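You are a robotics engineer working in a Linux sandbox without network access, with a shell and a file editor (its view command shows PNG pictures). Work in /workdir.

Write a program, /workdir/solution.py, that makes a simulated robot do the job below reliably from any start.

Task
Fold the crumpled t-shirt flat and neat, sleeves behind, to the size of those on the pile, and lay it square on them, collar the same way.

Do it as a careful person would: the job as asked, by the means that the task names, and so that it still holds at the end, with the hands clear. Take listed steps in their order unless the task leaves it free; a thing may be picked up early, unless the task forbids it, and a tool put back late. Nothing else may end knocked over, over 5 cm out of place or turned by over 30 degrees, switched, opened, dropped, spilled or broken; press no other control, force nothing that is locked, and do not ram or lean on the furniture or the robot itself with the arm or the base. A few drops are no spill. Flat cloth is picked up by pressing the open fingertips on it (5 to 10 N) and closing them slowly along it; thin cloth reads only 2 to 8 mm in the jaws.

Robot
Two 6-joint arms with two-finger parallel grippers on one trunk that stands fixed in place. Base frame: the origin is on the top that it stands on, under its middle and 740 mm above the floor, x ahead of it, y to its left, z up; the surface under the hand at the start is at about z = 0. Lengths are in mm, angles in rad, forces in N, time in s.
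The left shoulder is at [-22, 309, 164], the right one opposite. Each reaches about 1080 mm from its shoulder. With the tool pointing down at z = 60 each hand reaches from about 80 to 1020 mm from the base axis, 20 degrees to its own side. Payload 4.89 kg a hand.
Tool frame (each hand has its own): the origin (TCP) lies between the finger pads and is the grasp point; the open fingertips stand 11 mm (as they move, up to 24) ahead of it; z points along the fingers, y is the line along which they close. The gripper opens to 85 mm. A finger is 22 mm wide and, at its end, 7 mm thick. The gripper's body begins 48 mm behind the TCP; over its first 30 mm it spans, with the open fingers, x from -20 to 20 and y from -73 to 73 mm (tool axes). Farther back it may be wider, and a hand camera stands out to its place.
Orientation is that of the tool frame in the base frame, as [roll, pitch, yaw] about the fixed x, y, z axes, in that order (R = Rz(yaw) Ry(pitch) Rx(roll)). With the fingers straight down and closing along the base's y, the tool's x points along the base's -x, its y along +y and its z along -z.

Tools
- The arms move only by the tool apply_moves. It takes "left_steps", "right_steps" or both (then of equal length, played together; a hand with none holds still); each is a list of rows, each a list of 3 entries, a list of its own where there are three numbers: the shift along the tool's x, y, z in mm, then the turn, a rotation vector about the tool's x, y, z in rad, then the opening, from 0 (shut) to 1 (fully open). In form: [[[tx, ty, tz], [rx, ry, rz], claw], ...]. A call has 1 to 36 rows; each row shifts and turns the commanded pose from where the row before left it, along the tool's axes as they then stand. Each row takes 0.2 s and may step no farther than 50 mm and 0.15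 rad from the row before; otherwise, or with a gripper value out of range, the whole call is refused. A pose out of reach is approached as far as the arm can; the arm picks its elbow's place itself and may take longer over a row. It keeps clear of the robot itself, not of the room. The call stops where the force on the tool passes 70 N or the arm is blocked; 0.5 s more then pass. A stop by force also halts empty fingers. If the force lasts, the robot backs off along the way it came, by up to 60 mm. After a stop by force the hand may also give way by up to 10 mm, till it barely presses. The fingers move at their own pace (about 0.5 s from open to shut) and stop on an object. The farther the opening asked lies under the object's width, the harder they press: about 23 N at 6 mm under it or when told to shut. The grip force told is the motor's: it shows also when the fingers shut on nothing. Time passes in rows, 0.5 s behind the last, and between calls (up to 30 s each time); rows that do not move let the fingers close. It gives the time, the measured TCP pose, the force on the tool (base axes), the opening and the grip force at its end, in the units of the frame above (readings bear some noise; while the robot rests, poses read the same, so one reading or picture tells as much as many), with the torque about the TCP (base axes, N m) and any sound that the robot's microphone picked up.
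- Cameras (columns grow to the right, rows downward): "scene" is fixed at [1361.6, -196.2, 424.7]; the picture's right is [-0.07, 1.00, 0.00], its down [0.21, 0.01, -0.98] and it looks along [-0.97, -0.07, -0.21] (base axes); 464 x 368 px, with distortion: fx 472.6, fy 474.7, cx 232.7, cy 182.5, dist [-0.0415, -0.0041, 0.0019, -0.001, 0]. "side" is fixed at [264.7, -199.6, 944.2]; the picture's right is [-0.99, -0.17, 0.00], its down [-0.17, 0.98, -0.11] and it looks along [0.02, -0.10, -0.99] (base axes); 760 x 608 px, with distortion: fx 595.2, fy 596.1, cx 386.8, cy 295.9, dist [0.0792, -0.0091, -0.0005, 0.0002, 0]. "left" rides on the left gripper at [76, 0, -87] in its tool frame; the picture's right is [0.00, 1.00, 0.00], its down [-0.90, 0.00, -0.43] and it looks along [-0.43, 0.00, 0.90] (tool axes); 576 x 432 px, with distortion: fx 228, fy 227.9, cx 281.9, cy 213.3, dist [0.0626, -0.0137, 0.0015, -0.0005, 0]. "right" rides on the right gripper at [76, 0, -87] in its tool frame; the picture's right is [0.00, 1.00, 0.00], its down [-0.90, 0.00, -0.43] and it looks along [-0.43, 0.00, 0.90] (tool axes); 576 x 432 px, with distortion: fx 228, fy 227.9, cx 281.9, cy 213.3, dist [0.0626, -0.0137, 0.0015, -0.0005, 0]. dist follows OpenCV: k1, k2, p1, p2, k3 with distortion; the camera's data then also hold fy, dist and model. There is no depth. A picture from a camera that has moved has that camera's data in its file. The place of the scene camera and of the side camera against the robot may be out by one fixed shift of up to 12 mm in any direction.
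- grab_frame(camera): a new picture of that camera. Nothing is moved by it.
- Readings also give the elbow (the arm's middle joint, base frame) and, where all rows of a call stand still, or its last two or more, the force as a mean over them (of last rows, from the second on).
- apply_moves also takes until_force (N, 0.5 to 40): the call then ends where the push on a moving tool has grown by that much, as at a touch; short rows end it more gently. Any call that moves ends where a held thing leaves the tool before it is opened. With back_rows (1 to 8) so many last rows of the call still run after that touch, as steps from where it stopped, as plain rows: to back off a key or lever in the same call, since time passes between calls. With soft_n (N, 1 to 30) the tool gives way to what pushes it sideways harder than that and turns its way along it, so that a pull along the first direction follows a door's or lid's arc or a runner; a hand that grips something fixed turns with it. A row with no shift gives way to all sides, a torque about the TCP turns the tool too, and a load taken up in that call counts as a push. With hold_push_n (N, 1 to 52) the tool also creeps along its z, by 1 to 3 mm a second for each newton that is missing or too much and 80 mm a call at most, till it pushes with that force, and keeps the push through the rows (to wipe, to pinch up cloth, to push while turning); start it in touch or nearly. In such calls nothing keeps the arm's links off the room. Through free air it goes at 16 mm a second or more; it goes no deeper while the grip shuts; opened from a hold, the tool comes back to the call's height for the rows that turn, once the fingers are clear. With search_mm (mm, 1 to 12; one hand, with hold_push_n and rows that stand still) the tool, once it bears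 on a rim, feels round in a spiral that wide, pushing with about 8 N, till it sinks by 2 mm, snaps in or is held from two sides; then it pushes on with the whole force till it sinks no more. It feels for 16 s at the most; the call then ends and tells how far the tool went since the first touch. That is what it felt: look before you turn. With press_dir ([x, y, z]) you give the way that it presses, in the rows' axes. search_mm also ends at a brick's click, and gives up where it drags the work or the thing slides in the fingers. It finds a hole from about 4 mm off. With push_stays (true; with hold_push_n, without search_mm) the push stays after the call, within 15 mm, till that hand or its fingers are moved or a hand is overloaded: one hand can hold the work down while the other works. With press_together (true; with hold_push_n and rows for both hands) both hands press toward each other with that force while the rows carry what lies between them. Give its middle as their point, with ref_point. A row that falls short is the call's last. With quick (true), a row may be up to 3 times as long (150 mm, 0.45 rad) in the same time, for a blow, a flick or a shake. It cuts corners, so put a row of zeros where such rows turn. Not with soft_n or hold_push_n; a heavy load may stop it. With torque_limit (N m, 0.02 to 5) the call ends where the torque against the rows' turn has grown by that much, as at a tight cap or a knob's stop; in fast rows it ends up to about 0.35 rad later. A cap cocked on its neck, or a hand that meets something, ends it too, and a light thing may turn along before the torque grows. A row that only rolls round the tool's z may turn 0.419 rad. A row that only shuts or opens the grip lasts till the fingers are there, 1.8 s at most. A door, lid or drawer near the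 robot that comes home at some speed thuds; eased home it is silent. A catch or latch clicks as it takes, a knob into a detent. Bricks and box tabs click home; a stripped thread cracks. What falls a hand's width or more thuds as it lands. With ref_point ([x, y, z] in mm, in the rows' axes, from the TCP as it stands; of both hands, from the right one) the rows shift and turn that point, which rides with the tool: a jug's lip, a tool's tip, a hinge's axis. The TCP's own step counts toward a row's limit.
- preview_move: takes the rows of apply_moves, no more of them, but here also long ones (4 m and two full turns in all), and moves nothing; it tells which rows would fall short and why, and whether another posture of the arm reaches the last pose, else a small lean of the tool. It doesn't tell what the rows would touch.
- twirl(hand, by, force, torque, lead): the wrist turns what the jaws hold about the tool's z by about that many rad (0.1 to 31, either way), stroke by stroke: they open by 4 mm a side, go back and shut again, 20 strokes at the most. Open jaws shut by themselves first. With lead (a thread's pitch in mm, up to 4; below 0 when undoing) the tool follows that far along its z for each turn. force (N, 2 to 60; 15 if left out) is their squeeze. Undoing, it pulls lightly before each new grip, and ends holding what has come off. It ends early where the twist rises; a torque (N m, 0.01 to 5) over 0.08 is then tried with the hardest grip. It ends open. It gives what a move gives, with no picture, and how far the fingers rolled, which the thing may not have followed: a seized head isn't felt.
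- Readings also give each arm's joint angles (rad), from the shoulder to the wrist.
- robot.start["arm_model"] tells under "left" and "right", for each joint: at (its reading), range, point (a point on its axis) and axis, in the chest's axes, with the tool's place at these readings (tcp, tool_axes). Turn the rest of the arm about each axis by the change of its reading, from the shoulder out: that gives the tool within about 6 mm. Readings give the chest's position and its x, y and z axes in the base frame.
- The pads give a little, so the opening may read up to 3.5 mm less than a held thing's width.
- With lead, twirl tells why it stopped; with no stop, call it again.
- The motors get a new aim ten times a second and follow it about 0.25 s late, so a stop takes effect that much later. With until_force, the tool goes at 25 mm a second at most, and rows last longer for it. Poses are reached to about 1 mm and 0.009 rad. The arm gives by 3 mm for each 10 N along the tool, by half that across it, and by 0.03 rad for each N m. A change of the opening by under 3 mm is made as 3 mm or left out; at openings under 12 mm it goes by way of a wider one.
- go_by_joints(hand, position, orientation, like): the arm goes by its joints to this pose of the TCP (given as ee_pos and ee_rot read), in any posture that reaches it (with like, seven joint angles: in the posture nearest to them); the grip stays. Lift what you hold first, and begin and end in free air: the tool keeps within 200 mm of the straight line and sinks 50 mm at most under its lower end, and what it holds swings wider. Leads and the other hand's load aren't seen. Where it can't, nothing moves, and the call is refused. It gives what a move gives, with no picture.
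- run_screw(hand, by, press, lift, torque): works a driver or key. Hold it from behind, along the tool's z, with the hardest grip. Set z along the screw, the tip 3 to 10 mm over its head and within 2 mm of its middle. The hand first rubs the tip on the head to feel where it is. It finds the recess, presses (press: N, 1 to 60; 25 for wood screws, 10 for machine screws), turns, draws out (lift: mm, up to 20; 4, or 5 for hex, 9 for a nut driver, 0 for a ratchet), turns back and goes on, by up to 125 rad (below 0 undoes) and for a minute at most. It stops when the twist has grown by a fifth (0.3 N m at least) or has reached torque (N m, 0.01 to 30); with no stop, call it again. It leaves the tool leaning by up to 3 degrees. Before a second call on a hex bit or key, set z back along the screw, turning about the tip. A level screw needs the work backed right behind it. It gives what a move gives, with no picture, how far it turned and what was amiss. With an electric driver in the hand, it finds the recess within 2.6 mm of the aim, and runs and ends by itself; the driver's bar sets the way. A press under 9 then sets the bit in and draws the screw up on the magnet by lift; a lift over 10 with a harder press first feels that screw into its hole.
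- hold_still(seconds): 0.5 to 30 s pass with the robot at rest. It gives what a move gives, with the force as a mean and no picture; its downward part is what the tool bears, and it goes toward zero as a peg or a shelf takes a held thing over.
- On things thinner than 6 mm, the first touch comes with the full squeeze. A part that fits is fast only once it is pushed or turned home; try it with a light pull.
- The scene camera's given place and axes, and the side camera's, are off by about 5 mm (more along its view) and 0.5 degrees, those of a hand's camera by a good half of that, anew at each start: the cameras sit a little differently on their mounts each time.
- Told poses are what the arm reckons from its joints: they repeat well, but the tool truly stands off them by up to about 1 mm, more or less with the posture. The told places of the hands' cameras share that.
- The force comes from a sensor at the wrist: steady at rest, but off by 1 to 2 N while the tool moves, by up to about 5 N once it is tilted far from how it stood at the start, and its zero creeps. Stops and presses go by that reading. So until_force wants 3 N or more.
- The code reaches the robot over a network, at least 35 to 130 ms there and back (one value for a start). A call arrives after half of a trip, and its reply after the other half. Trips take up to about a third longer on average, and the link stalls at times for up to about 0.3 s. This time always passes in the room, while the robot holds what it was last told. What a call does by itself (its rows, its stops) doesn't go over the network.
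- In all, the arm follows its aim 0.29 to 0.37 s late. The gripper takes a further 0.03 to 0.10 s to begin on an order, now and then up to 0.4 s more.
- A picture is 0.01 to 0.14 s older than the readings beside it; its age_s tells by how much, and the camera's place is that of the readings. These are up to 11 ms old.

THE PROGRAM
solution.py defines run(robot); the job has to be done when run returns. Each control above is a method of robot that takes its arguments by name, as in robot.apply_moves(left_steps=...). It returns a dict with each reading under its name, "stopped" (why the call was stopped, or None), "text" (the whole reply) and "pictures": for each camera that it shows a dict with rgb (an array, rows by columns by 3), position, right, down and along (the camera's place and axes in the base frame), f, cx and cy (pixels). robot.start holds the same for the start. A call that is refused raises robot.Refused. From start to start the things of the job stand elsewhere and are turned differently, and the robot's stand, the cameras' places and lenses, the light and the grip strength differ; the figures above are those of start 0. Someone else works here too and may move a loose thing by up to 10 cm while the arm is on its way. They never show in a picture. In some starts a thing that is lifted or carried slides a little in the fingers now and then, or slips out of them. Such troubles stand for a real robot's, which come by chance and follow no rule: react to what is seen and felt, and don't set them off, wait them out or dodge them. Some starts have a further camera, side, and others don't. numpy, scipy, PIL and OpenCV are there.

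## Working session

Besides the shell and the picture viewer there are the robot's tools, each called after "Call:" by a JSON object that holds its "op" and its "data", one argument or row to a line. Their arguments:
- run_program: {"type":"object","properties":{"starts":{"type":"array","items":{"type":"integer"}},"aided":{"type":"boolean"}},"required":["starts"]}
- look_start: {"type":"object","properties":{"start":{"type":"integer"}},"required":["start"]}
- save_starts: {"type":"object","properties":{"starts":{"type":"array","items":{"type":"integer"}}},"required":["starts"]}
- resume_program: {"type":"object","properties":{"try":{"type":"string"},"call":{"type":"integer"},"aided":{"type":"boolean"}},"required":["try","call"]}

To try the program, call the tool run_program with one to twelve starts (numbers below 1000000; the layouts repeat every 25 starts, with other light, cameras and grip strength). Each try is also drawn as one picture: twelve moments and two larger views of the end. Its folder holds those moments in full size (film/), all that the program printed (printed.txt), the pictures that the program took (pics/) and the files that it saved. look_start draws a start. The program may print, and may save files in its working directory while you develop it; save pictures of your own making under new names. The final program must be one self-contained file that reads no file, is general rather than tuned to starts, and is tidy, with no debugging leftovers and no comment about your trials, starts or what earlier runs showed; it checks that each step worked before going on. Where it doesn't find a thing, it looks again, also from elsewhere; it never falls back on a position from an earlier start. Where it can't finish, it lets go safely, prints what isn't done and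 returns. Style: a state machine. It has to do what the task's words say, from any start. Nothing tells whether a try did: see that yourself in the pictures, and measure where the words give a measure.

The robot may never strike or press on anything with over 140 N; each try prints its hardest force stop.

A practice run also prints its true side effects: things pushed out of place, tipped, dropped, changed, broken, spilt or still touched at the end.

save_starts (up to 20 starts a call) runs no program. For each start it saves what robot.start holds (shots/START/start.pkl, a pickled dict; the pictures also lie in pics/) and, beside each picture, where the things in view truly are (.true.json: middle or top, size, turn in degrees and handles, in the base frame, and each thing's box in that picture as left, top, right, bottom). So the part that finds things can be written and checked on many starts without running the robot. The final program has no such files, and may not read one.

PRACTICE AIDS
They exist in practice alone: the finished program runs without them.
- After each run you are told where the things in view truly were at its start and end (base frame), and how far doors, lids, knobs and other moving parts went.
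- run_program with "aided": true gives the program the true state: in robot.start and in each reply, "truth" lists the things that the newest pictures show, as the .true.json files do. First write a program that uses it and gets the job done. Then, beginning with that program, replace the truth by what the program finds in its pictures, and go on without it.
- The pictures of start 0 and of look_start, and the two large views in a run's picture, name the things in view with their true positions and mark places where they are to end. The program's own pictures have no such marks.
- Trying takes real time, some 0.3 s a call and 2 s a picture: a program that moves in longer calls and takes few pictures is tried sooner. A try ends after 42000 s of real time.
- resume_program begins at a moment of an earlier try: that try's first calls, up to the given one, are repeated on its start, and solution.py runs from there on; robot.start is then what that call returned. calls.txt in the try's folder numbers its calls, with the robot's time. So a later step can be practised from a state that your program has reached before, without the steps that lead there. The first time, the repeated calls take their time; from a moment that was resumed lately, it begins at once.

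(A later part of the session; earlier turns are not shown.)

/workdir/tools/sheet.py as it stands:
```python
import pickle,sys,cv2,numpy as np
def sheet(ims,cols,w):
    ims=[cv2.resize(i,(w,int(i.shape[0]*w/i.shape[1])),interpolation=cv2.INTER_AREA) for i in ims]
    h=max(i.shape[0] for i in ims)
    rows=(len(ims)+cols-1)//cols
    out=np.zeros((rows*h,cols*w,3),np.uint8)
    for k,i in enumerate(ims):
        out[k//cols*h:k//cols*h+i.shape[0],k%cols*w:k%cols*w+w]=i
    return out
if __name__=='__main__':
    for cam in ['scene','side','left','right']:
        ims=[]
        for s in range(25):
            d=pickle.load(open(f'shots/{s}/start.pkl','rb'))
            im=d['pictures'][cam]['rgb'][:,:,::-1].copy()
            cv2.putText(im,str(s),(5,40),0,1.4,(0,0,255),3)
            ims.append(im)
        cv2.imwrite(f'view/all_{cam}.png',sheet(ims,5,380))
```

```bash
cd /workdir; ls runs | tail -15; ls runs/019_start25; cat runs/019_start25/printed.txt | tail -20; cat runs/019_start25/log.txt | cut -c1-220 | head -150
```

```text
016_start24
017_start12
018_start12
019_start25
019_start26
019_start27
019_start28
019_start29
019_start30
019_start31
019_start33
019_start34
019_start35
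019_start36
019_start37
calls.txt
film
film.png
log.txt
p001_find_pile_left.pkl
p002_find_pile_right.pkl
p003_find_pile_left.pkl
p004_survey_left.pkl
p005_survey_right.pkl
p006_take_ends_left.pkl
p007_take_ends_right.pkl
p008_survey_left.pkl
p009_survey_right.pkl
p010_take_ends_left.pkl
p011_take_ends_right.pkl
p012_survey_left.pkl
p013_survey_right.pkl
p014_take_ends_left.pkl
p015_take_ends_right.pkl
p016_survey_left.pkl
p017_survey_right.pkl
p018_take_ends_left.pkl
p019_take_ends_right.pkl
p020_survey_left.pkl
p021_survey_right.pkl
pics
printed.txt
solution.py
v01.jpg
v02.jpg
v03.jpg
v04.jpg
v05.jpg
v06.jpg
v07.jpg
v08.jpg
v09.jpg
Tue Dec 29 12:17:49 2026
layout 0 0.4 45.0 46.0
-- find_pile at call 0
#1 [    5] t=1.5 find_pile n=4  L[299 -80 559] w85.0 F[0.3 0.3 -0.2] R[330 -580 560] w85.0 F[0.6 -0.3 0.2] 
#2 pic 1 left find_pile ([[358, -182, 36], [266, -102, 38], [250, -196, 35], [386, -224, 43], [216, -293, 35]], 0.3)
#3 pic 2 right find_pile ([[358, -182, 36], [266, -102, 38], [250, -196, 35], [386, -224, 43], [216, -293, 35]], 0.3)
#4 [   18] t=3.7 find_pile n=6  L[389 280 130] w85.0 F[0.3 0.3 0.1] R[330 -580 560] w85.0 F[0.1 -0.2 -0.1] 
#5 [   36] t=7.9 find_pile n=9  L[390 280 49] w85.0 F[0.5 0.2 -0.3] R[330 -580 560] w85.0 F[0.2 0.1 0.6] STOP stopped in row 7 (left hand): the force on the tool changed by as much as was asked; the c
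#6 [   47] t=10.0 find_pile n=7  L[369 291 530] w85.0 F[-0.5 -0.3 -0.4] R[330 -580 560] w85.0 F[-0.2 0.0 0.2] 
#7 pic 3 left find_pile ([[358, -182, 36], [266, -102, 38], [250, -196, 35], [386, -224, 43], [216, -293, 35]], 0.3)
   pile [[340. 296.]] 0.4 280 364 top 38.4 edge 546.0
-- survey at call 7
#8 [   58] t=12.7 survey n=4  L[301 -79 561] w85.0 F[-0.1 0.2 -0.2] R[330 -580 560] w85.0 F[-0.8 -0.3 -0.2] 
#9 pic 4 left survey ([[358, -182, 36], [266, -102, 38], [250, -196, 35], [386, -224, 43], [216, -293, 35]], 0.3)
#10 pic 5 right survey ([[358, -182, 36], [266, -102, 38], [250, -196, 35], [386, -224, 43], [216, -293, 35]], 0.3)
   1 t=12.7 survey>draw_out
-- draw_out at call 10
#11 [   75] t=16.1 draw_out n=7  L[420 300 450] w85.0 F[0.3 0.3 -0.5] R[333 -4 300] w85.0 F[-0.1 -1.0 0.1] 
#12 [  179] t=18.4 draw_out n=8  L[420 300 450] w85.0 F[0.4 0.5 -0.1] R[333 -4 30] w35.9 F[-0.5 -0.7 1.0] 
#13 [  556] t=22.1 draw_out n=9 push L[420 300 450] w85.0 F[0.2 0.4 -0.1] R[333 -4 28] w3.9 F[-0.8 -2.1 7.4] 
-- lay_rope at call 13
#14 [  745] t=25.8 lay_rope n=15  L[420 300 450] w85.0 F[0.4 0.4 -0.1] R[418 -690 858] w3.5 F[-1.4 -0.8 -1.3] 
#15 [  975] t=30.3 lay_rope n=19  L[420 300 450] w85.0 F[0.4 0.2 0.0] R[380 9 38] w3.5 F[0.2 -1.7 0.7] 
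#16 [ 1030] t=31.4 lay_rope n=1  L[420 300 450] w85.0 F[0.6 0.5 -0.1] R[380 9 38] w35.5 F[0.3 -0.9 0.6] 
-- take_ends at call 16
#17 [ 1092] t=35.1 take_ends n=15  L[299 -80 560] w85.0 F[0.3 0.2 0.1] R[329 -581 558] w35.5 F[0.3 -0.7 -0.2] 
#18 pic 6 left take_ends ([[349, -439, 35], [357, -126, 32], [382, -221, 1], [332, -594, 1], [445, -369, 2]], 0.27)
#19 pic 7 right take_ends ([[349, -439, 35], [357, -126, 32], [382, -221, 1], [332, -594, 1], [445, -369, 2]], 0.27)
#20 [ 1142] t=38.3 take_ends n=11  L[356 24 31] w35.5 F[0.2 0.1 0.4] R[323 -583 28] w35.5 F[0.0 -0.3 -0.1] 
#21 [ 1695] t=46.2 take_ends n=9 push L[357 23 28] w8.6 F[1.8 0.6 7.4] R[323 -583 27] w8.6 F[-0.9 0.2 6.6] 
   2 t=46.2 take_ends>spread
-- spread at call 21
#22 [ 1836] t=49.0 spread n=10  L[600 -40 567] w4.3 F[1.0 -0.2 -1.7] R[600 -658 567] w4.7 F[0.2 -0.2 -0.3] 
#23 [ 1871] t=49.9 spread n=1  L[600 -17 567] w4.3 F[0.2 -2.0 -0.8] R[601 -681 567] w4.7 F[-0.2 1.6 -1.1] 
#24 [ 1907] t=50.8 spread n=1  L[600 6 567] w4.3 F[-0.1 -6.3 -0.8] R[601 -704 567] w4.7 F[-0.4 5.7 -0.8] 
#25 [ 2156] t=55.9 spread n=22  L[171 -101 36] w4.3 F[0.7 -5.1 0.7] R[172 -806 34] w4.7 F[0.9 4.4 0.7] 
#26 [ 2238] t=57.6 spread n=1  L[172 -101 35] w35.5 F[0.2 0.0 -0.1] R[172 -806 34] w35.5 F[0.4 -1.2 -0.4] 
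-- survey at call 26
#27 [ 2283] t=60.5 survey n=10  L[299 -78 557] w35.5 F[0.0 0.6 -0.3] R[329 -579 557] w35.5 F[0.1 -0.5 0.0] 
#28 pic 8 left survey ([[531, -463, 2], [283, -130, 2], [423, -192, 13], [179, -820, 7], [424, -569, 2]], 0.52)
#29 pic 9 right survey ([[531, -463, 2], [283, -130, 2], [423, -192, 13], [179, -820, 7], [424, -569, 2]], 0.52)
   halves [[2.11, 4.0, 364.0], [2.08, 0.0, 322.0]] 1.0
   3 t=60.5 survey>draw_out mis 0.34 lw False up None
-- draw_out at call 29
#30 [ 2308] t=63.3 draw_out n=5  L[418 301 447] w35.5 F[0.2 -0.1 -0.4] R[494 -459 298] w35.5 F[0.1 -0.9 -0.1] 
#31 [ 2326] t=65.2 draw_out n=6  L[418 301 447] w35.5 F[0.1 -0.3 -0.3] R[493 -460 28] w35.5 F[0.0 -0.9 0.0] 
#32 [ 2464] t=68.7 draw_out n=9 push L[418 301 447] w35.5 F[0.1 -0.4 -0.4] R[494 -460 26] w3.1 F[0.5 -0.7 6.1] 
-- lay_rope at call 32
#33 [ 2625] t=72.0 lay_rope n=13  L[418 301 447] w35.5 F[0.1 -0.3 -0.3] R[419 -689 858] w3.1 F[-0.6 -0.5 -1.1] 
#34 [ 2916] t=76.6 lay_rope n=19  L[418 301 447] w35.5 F[0.0 -0.1 -0.3] R[379 10 38] w3.1 F[0.0 -1.9 1.1] 
#35 [ 2981] t=77.7 lay_rope n=1  L[418 301 447] w35.5 F[0.0 -0.2 -0.5] R[379 10 38] w35.9 F[0.2 -0.9 0.5] 
-- take_ends at call 35
#36 [ 3123] t=81.4 take_ends n=15  L[299 -79 558] w35.5 F[0.1 0.5 -0.1] R[329 -579 558] w35.9 F[0.4 -1.3 -0.6] 
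#37 pic 10 left take_ends ([[323, 64, 7], [338, -391, 37], [399, -536, 1], [416, -470, 28], [485, -599, 29]], 0.27)
#38 pic 11 right take_ends ([[323, 64, 7], [338, -391, 37], [399, -536, 1], [416, -470, 28], [485, -599, 29]], 0.27)
#39 [ 3165] t=84.2 take_ends n=9  L[339 45 28] w35.5 F[-0.4 0.6 0.2] R[497 -590 29] w35.9 F[-0.4 -1.0 1.5] 
#40 [ 3661] t=92.3 take_ends n=9 push L[339 44 27] w3.1 F[0.2 -0.6 7.1] R[497 -590 28] w8.6 F[-0.4 -0.8 7.9] 
   4 t=92.3 take_ends>spread
-- spread at call 40
#41 [ 3774] t=94.8 spread n=9  L[601 -17 568] w3.1 F[1.0 -0.7 -1.6] R[600 -680 566] w3.9 F[0.3 0.4 -0.9] 
#42 [ 3807] t=95.7 spread n=1  L[600 6 567] w3.1 F[0.0 -1.5 -0.7] R[601 -704 567] w3.9 F[0.1 1.5 -1.5] 
#43 [ 3841] t=96.6 spread n=1  L[601 30 567] w3.1 F[0.0 -4.8 -1.1] R[600 -728 567] w3.9 F[0.5 4.4 -0.9] 
#44 [ 4075] t=101.7 spread n=22  L[172 -100 35] w3.1 F[0.7 -3.6 0.0] R[171 -852 35] w3.9 F[2.0 2.8 3.4] 
#45 [ 4144] t=103.2 spread n=1  L[172 -99 34] w35.9 F[0.6 0.4 -0.4] R[171 -852 35] w35.9 F[0.3 -0.4 -0.3] 
-- survey at call 45
#46 [ 4214] t=106.1 survey n=10  L[299 -79 557] w35.9 F[-0.3 0.2 -0.3] R[329 -578 557] w35.9 F[0.0 -1.2 0.0] 
#47 pic 12 left survey ([[153, -134, 2], [243, -555, 1], [441, -839, 11], [410, -572, 1], [160, -851, 9]], 0.37)
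#48 pic 13 right survey ([[153, -134, 2], [243, -555, 1], [441, -839, 11], [410, -572, 1], [160, -851, 9]], 0.37)
   halves [[2.63, 65.0, 358.0], [2.63, 65.0, 338.0]] 1.0
   5 t=106.1 survey>draw_out mis 0.85 lw False up None
-- draw_out at call 48
#49 [ 4243] t=108.5 draw_out n=5  L[419 300 447] w35.9 F[-0.3 0.3 0.3] R[441 -813 297] w35.9 F[0.5 -0.4 0.6] 
#50 [ 4278] t=110.4 draw_out n=6  L[419 301 447] w35.9 F[0.0 -0.2 -0.1] R[441 -813 28] w35.9 F[-0.3 -1.2 0.9] 
#51 [ 4406] t=113.1 draw_out n=9 push L[419 301 447] w35.9 F[-0.3 -0.4 0.1] R[441 -814 27] w3.5 F[0.9 -1.8 6.8] 
-- lay_rope at call 51
#52 [ 4553] t=116.6 lay_rope n=13  L[420 301 447] w35.9 F[0.1 -0.1 0.1] R[420 -688 857] w3.5 F[-0.6 -0.7 -1.0] 
#53 [ 4734] t=121.2 lay_rope n=19  L[419 301 447] w35.9 F[-0.3 0.0 -0.3] R[379 10 37] w3.5 F[0.1 -1.7 1.9] 
#54 [ 4778] t=122.3 lay_rope n=1  L[420 301 447] w35.9 F[-0.2 -0.3 -0.4] R[380 10 36] w35.5 F[0.2 -0.9 0.1] 
-- take_ends at call 54
#55 [ 4826] t=126.0 take_ends n=15  L[299 -79 557] w35.9 F[0.3 0.4 0.1] R[329 -577 557] w35.5 F[0.0 -0.9 0.4] 
#56 pic 14 left take_ends ([[315, -593, 2], [314, -463, 2], [360, 5, 17], [466, -570, 5], [341, -266, 2]], 0.3)
#57 pic 15 right take_ends ([[315, -593, 2], [314, -463, 2], [360, 5, 17], [466, -570, 5], [341, -266, 2]], 0.3)
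#58 [ 4865] t=129.4 take_ends n=12  L[375 17 29] w35.9 F[-0.4 -0.1 2.7] R[349 -614 29] w35.5 F[-0.2 0.0 3.1] 
#59 [ 5046] t=132.9 take_ends n=9 push L[376 16 29] w6.6 F[0.9 -1.0 6.8] R[350 -614 29] w6.2 F[1.1 -0.2 5.9] 
   6 t=132.9 take_ends>spread
-- spread at call 59
#60 [ 5177] t=135.5 spread n=9  L[599 -28 566] w6.2 F[0.3 -0.2 -1.2] R[601 -668 567] w6.2 F[-0.9 0.5 -0.6] 
#61 [ 5213] t=136.4 spread n=1  L[600 -6 566] w6.2 F[0.0 -2.7 -1.2] R[601 -692 567] w6.2 F[0.5 2.5 -0.7] 
#62 [ 5255] t=137.4 spread n=1  L[600 7 566] w6.2 F[0.1 -4.2 -1.1] R[601 -705 567] w6.2 F[-0.2 4.0 -0.9] 
#63 [ 5511] t=142.5 spread n=22  L[172 -100 35] w6.2 F[1.0 -3.2 0.8] R[172 -807 34] w5.9 F[0.8 2.8 0.7] 
#64 [ 5562] t=143.6 spread n=1  L[171 -99 34] w36.3 F[0.4 0.0 -0.3] R[171 -809 35] w35.9 F[-0.2 -0.4 0.0] 
-- survey at call 64
#65 [ 5616] t=146.3 survey n=10  L[298 -78 557] w36.3 F[-0.1 0.2 -0.1] R[329 -578 557] w35.9 F[0.1 -0.4 0.0] 
#66 pic 16 left survey ([[188, -826, 14], [250, -552, 2], [157, -116, 25], [566, -549, -75], [474, -206, 2]], 0.63)
#67 pic 17 right survey ([[188, -826, 14], [250, -552, 2], [157, -116, 25], [566, -549, -75], [474, -206, 2]], 0.63)
   halves [[0.73, 51.0, 414.0], [0.73, 51.0, 414.0]] 0.97
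   7 t=146.3 survey>draw_out mis 0.18 lw False up None
-- draw_out at call 67
#68 [ 5625] t=149.2 draw_out n=5  L[418 301 446] w36.3 F[0.5 -0.2 -0.1] R[185 -791 297] w35.9 F[0.6 -1.0 0.2] 
#69 [ 5647] t=151.5 draw_out n=8  L[418 302 446] w36.3 F[0.4 -0.3 -0.4] R[185 -793 28] w35.9 F[0.1 -1.2 0.7] 
#70 [ 5748] t=154.1 draw_out n=9 push L[418 302 446] w36.3 F[0.4 -0.6 -0.4] R[185 -794 26] w3.1 F[-0.3 -1.6 5.3] 
-- lay_rope at call 70
#71 [ 5857] t=157.4 lay_rope n=13  L[419 301 446] w36.3 F[0.3 0.1 -0.4] R[420 -687 857] w3.1 F[-1.1 -0.7 -0.7] 
#72 [ 6020] t=161.9 lay_rope n=19  L[419 301 446] w36.3 F[0.2 0.2 -0.3] R[379 10 36] w3.1 F[-0.1 -2.3 3.0] 
#73 [ 6059] t=163.0 lay_rope n=1  L[419 301 446] w36.3 F[0.4 0.2 -0.2] R[380 11 35] w35.9 F[0.1 -1.2 0.4] 
-- take_ends at call 73
#74 [ 6117] t=166.7 take_ends n=15  L[298 -78 556] w36.3 F[0.0 0.5 -0.5] R[329 -577 557] w35.9 F[0.8 -1.3 -0.1] 
#75 pic 18 left take_ends ([[367, -17, 43], [415, -382, 44], [435, -561, 1], [372, -483, 26], [491, -614, 23]], 0.31)
#76 pic 19 right take_ends ([[367, -17, 43], [415, -382, 44], [435, -561, 1], [372, -483, 26], [491, -614, 23]], 0.31)
#77 [ 6160] t=169.9 take_ends n=10  L[364 14 28] w36.3 F[-0.4 0.9 3.3] R[516 -617 28] w36.3 F[-0.3 -0.7 1.7] 
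#78 [ 6262] t=173.0 take_ends n=9 push L[365 14 29] w6.6 F[0.5 -0.4 7.5] R[517 -617 27] w6.2 F[0.6 -0.5 7.0] 
   8 t=173.0 take_ends>spread
-- spread at call 78
#79 [ 6338] t=175.9 spread n=9  L[600 -20 567] w6.2 F[-0.1 -0.6 -0.8] R[600 -678 567] w5.9 F[-0.4 0.2 -0.6] 
#80 [ 6357] t=176.8 spread n=1  L[600 4 567] w6.2 F[0.6 -3.0 -1.0] R[600 -702 568] w5.9 F[-0.1 2.6 -0.6] 
#81 [ 6375] t=177.7 spread n=1  L[600 16 566] w6.2 F[0.5 -5.2 -1.1] R[600 -713 568] w5.9 F[-0.1 3.8 -0.9] 
#82 [ 6499] t=182.9 spread n=22  L[172 -101 36] w6.2 F[1.5 -4.2 2.6] R[171 -827 35] w5.9 F[0.1 3.5 1.3] 
#83 [ 6538] t=184.8 spread n=1  L[172 -101 36] w36.3 F[0.3 0.1 -0.7] R[171 -827 35] w35.9 F[-0.4 -1.0 0.6] 
-- survey at call 83
#84 [ 6564] t=187.7 survey n=10  L[299 -79 557] w36.3 F[0.0 0.0 -0.6] R[329 -578 558] w35.9 F[0.2 -1.2 0.5] 
#85 pic 20 left survey ([[144, -116, 11], [488, -283, 14], [420, -817, 1], [407, -532, 1], [160, -816, 5]], 0.53)
#86 pic 21 right survey ([[144, -116, 11], [488, -283, 14], [420, -817, 1], [407, -532, 1], [160, -816, 5]], 0.53)
   halves [[-0.1, -14.0, 298.0], [-0.14, -17.0, 299.0]] 1.0
   9 t=187.7 survey>draw_out mis 0.56 lw False up None
END Enough()
Tue Dec 29 14:07:16 2026
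```

```bash
cd /workdir; cat src/dev.py src/e10.py; cat tools/vs.py tools/z.py tools/lays.py
```

```text
import pickle, time
class Enough(Exception): pass
class DevRobot:
    def __init__(s,robot):
        s.limit=1e9; s.r=robot; s.start=dict(robot.start); s.start.setdefault('chest position',[0,0,164]); s.start.setdefault('arm_model',{h:{'point':[[60,y,0]]} for h,y in zip(HANDS,(420,-420))}); s.Refused=robot.Refused; s.t0=time.time(); s.f=open('log.txt','w'); s.n=0; s.last=dict(robot.start); s.tag=''; s.calls=0
    def log(s,*a): print(*a,file=s.f,flush=True)
    def shirt(s):
        t=[t for t in (s.last.get('truth') or []) if 'neck' in t]
        return t[0] if t else None
    def apply_moves(s,**kw):
        if s.last.get('time',0)>s.limit: raise Enough()
        rep=s.r.apply_moves(**kw); s.calls+=1
        s.last.update({k:v for k,v in rep.items() if k!='truth'})
        n=max(len(v) for k,v in kw.items() if k.endswith('steps'))
        f=lambda v:'['+' '.join('%.0f'%x for x in v)+']'
        g=lambda v:'['+' '.join('%.1f'%x for x in v)+']'
        s.log(f"#{s.calls} [{time.time()-s.t0:5.0f}] t={rep['time']} {s.tag} n={n} {'push' if 'hold_push_n' in kw else ''}",*[f"{h[0].upper()}{f(rep[h+'_ee_pos'])} w{rep[h+'_width']} F{g(rep[h+'_contact_force'])}" for h in HANDS], 'STOP '+rep['stopped'][:90] if rep['stopped'] else '')
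        known=('time','left_','right_','chest','left joints','right joints','stops so far','stopped in','hardest press')
        extra=[l for l in rep['text'].split('\n') if l and not l.startswith(known)]
        if extra: s.log('     text:',' | '.join(extra)[:500])
        return rep
    def grab_frame(s,camera):
        rep=s.r.grab_frame(camera=camera); s.calls+=1
        if rep.get('truth'): s.last['truth']=rep['truth']
        s.n+=1
        p=dict(rep['pictures'][camera]); p['state']={k:v for k,v in s.last.items() if k not in('pictures','text')}; p['camera']=camera
        p['png']=cv2.imencode('.png',np.asarray(p.pop('rgb')))[1]
        pickle.dump(p,open(f'p{s.n:03d}_{s.tag}_{camera}.pkl','wb'))
        t=s.shirt()
        s.log(f"#{s.calls} pic {s.n} {camera} {s.tag}",([[round(x) for x in c] for c in t['own_corners']+[t['neck']]],t['lies_open']) if t and rep.get('truth') else '')
        return rep
    def __getattr__(s,name):
        def call(**kw):
            s.calls+=1
            return getattr(s.r,name)(**kw)
        return call

def dev_top(plan,marks=(),label='',box=(0,620,-900,480),scale=1.0):
    im=np.clip(plan.colour*[215,208,190],0,255).astype('u1')
    i0,i1=[int((x-plan.LOW[0])/2) for x in box[:2]]; j0,j1=[int((y-plan.LOW[1])/2) for y in box[2:]]
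    im=im[i0:i1,j0:j1][::-1,::-1,::-1].copy()
    def px(p): return (int(((box[3]-p[1])/2-0.5)*scale),int(((box[1]-p[0])/2-0.5)*scale))
    for x in range(-300,1000,100):
        for y in range(-1100,800,100): cv2.circle(im,px((x,y)),1,(0,0,255),-1)
    for m in marks:
        if isinstance(m[0],str):
            cv2.circle(im,px(m[1]),3,m[2],1); cv2.putText(im,m[0],(px(m[1])[0]+4,px(m[1])[1]-3),0,0.4,m[2],1)
        else: cv2.polylines(im,[np.array([px(q) for q in m[0]])],True,m[1],1)
    cv2.putText(im,label,(4,14),0,0.45,(255,0,255),1)
    return im

STATES=('find_pile','survey','draw_out','lay_rope','take_ends','take_side','spread','fold_far_side','take_hem','fold_across','take_packet','stack','inspect','recover','take_strip','take_back','look_at_strip','look_at_packet')
def instrument(job,r,limit=1e9):
    count=[0]
    def wrapped(name,f):
        def g():
            r.tag=name
            if r.last.get('time',0)>limit and name in('draw_out','take_side'): raise Enough()
            r.log('--',name,'at call',r.calls); sight,pile=job.sight,job.pile
            nxt=None
            try: nxt=f()
            finally:
              if job.sight is not None and job.sight is not sight:
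                count[0]+=1; mk=[]; lab=f"{count[0]} t={r.last.get('time')} {name}>{getattr(nxt,'tag',None)}"
                t=r.shirt()
                if t: mk+=[(n,c,(0,255,255)) for n,c in zip(['HR','HL','SL','SR','N'],t['own_corners']+[t['neck']])]
                lay=job.lay
                if name=='survey' and lay:
                    O=FLAT.corners; O=np.concatenate([np.linspace(a,b,20) for a,b in zip(O,np.roll(O,-1,0))])
                    mk.append(([lay.place(p) for p in O],(0,255,0)))
                    lab+=f' mis {lay.misfit:.2f} lw {lay.lies_lengthwise()} up {job.face_up}'
                    if lay.lies_lengthwise(): lab+=f' pr {lay.shows_print()} cr {lay.creases().round()}'
                    r.log('   halves',lay.halves.round(2).tolist(),lay.crease.stretch)
                if getattr(nxt,'tag','')=='take_side': mk+=[(f'{q.point[0]:.0f},{q.point[1]:.0f}',q.place,(255,255,255)) for q in job.grips]
                if getattr(nxt,'tag','')=='draw_out': mk.append(('tip',job.tip,(255,255,255)))
                if name in('take_hem','take_packet','look_at_strip','look_at_packet') and job.packet:
                    s=job.packet; lab+=f' w {s.width:.0f} l {s.length:.0f} bulge {s.bulge:.0f} mis {s.misfit:.1f} at {s.frame.world([s.length/2,0]).round()} {math.degrees(heading(s.frame.along)):.1f}'
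                    mk.append((s.frame.world(Outline(s.width,s.length).corners[:,::-1]),(0,255,0)))
                if job.pile: mk.append((job.pile.frame.world(Outline(job.pile.width,job.pile.length).corners[:,::-1]),(0,128,255)))
                r.log('  ',lab); cv2.imwrite(f'v{count[0]:02d}.jpg',dev_top(job.sight.plan,mk,lab))
              if job.pile is not pile:
                p=job.pile; r.log('   pile',p.frame.world([p.length/2,0]).round(),round(math.degrees(heading(p.frame.along)),1),round(p.width),round(p.length),'top',job.pile_top,'edge',job.edge)
            return nxt
        g.tag=name
        return g
    for name in STATES:
        if hasattr(job,name): setattr(job,name,wrapped(name,getattr(job,name)))
LAY={(309,-197):0,(304,-154):1,(289,-202):2,(281,-151):3,(270,-202):4,(284,-181):5,(298,-200):6,(241,-172):7,(286,-156):8,(326,-277):9,(274,-186):10,(296,-235):11,(338,-174):12,(284,-185):13,(244,-181):14,(261,-191):15,(275,-183):16,(286,-202):17,(322,-139):18,(305,-229):19,(340,-270):20,(293,-207):21,(346,-225):22,(314,-205):23,(260,-186):24}
def layout(r):
    if not r.shirt(): return -1
    c=r.shirt()['centre']; return LAY[min(LAY,key=lambda k:dist(k,c))]

def dev_setup(job,y=292):
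    job.edge=550.; job.pile_top=38.
    p=Packet.__new__(Packet); p.frame=Frame((163,y),(1,0)); p.width,p.length=279.,363.; job.pile=p
    plan=Plan([]); job.pile_patch=cv2.fillPoly(np.zeros(plan.seen.shape,np.uint8),[plan.pixels(p.frame.world(Outline(310,410).corners[:,::-1]-[20,0]))],1)

def run(robot):
    r=DevRobot(robot); r.log(time.ctime()); r.limit=245
    job=Job(r); k=layout(r)
    job.LEAN,job.WIPE,job.DROP=((0.4,45.,46.),(0.4,0.,42.),(0.55,48.,40.))[k%3]
    job.BOTH_ENDS=6.4
    r.log('layout',k,job.LEAN,job.WIPE,job.DROP)
    def watch():
        if r.tag in('fold_far_side','fold_across','stack'):
            for c in ('right','left','scene'): r.grab_frame(camera=c)
    job.watch=watch
    job.is_neat=lambda length: job.packet and abs(job.packet.width-job.pile.width)<45 and job.packet.bulge<45 and abs(job.packet.length-length)<45
    def inspect():
        x,y=job.pile.middle
        job.go({"left": [x+20,y-20,530], "right": [470,-150,330]})
        r.hold_still(seconds=1.0)
        for c in ('left','right','scene'): r.grab_frame(camera=c)
        r.log('FINAL',r.shirt())
    job.inspect=inspect
    instrument(job,r,limit=150)
    try: job.run()
    except (Enough,GiveUp) as e: r.log('END',repr(e))
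    except Exception:
        import traceback; r.log(traceback.format_exc()); print('crash')
    r.log(time.ctime())
import sys,glob,cv2,numpy as np
sys.path.insert(0,'/workdir/tools')
from sheet import sheet
run=sys.argv[1]; first=int(sys.argv[2]); cols=int(sys.argv[3]); rows=[]
for n in sys.argv[4:]:
    fs=sorted(glob.glob(f'/workdir/runs/{run}_start{n}/v*.jpg'))[first-1:first-1+cols]
    ims=[cv2.imread(f) for f in fs]
    ims=[np.vstack([im[:20,0:470],im[20:290,170:640]]) for im in ims]
    for im in ims: cv2.putText(im,n,(3,285),0,0.6,(0,0,255),2)
    ims+=[np.zeros((290,470,3),'u1')]*(cols-len(ims)); rows.append(np.hstack(ims))
cv2.imwrite('/workdir/view/a.png',np.vstack(rows))
import sys; sys.path.insert(0,'tools')
from lib import *
m=module(('core','see','job','dev')); d=pickle.load(open('shots/0/start.pkl','rb'))
def V(f):
    p=loadp(f); st={**d,**p['state']}; v=m.View(p,p['camera'],{h:m.Arm(h,st) for h in m.HANDS}); v.state=st; return v
def G(run,*ns): return [V(glob.glob(f'runs/{run}/p{n:03d}*')[0]) for n in ns]
def crop(f,box,scale):
    im=loadp(glob.glob(f)[0])['rgb'][box[1]:box[3],box[0]:box[2],::-1]; return cv2.resize(im,None,fx=scale,fy=scale,interpolation=cv2.INTER_CUBIC)
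exec(open('tools/z.py').read())
import os,re,math
def lays(run):
    """(views, held, label) for each survey that follows a lay"""
    L=open(f'runs/{run}/log.txt').read().split('\n'); out=[]; ends=None; pics=[]
    for l in L:
        g=re.search(r'spread n=\d+ +L\[(\S+) (\S+) (\S+)\] w(\S+) .*R\[(\S+) (\S+) (\S+)\] w(\S+)',l)
        if g and float(g[3])<45 and float(g[4])<20 and ends is None: ends=np.array([[g[1],g[2]],[g[5],g[6]]],float)
        g=re.search(r'pic (\d+) \w+ survey',l)
        if g: pics.append(int(g[1]))
        if 'survey>' in l:
            if ends is not None: out.append((pics[-2:],ends,l.strip()))
            ends=None; pics=[]
    return out
class R: start={**d}
def job_for(run):
    vs=G(run,1,2); R.start={**d,**vs[1].state}; job=m.Job(R); p=m.Plan(vs,0.0); job.edge=p.front_edge(); job.pile_patch=job.folded_patches(p)[0]
    q=m.Packet.__new__(m.Packet); q.frame=m.Frame((163,294),(1,0)); q.width,q.length=279.,363.; job.pile=q; job.pile_top=38.
    return job
def draw(job,lay,label,mk=()):
    O=m.FLAT.corners; O=np.concatenate([np.linspace(a,b,20) for a,b in zip(O,np.roll(O,-1,0))])
    im=m.dev_top(job.sight.plan,[([lay.place(p) for p in O],(0,255,0)),*mk],label,box=(40,600,-860,140))
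    for p in job.sight.border[::4]: cv2.circle(im,(int((140-p[1])/2-.5),int((600-p[0])/2-.5)),1,(0,0,255),-1)
    return im
```

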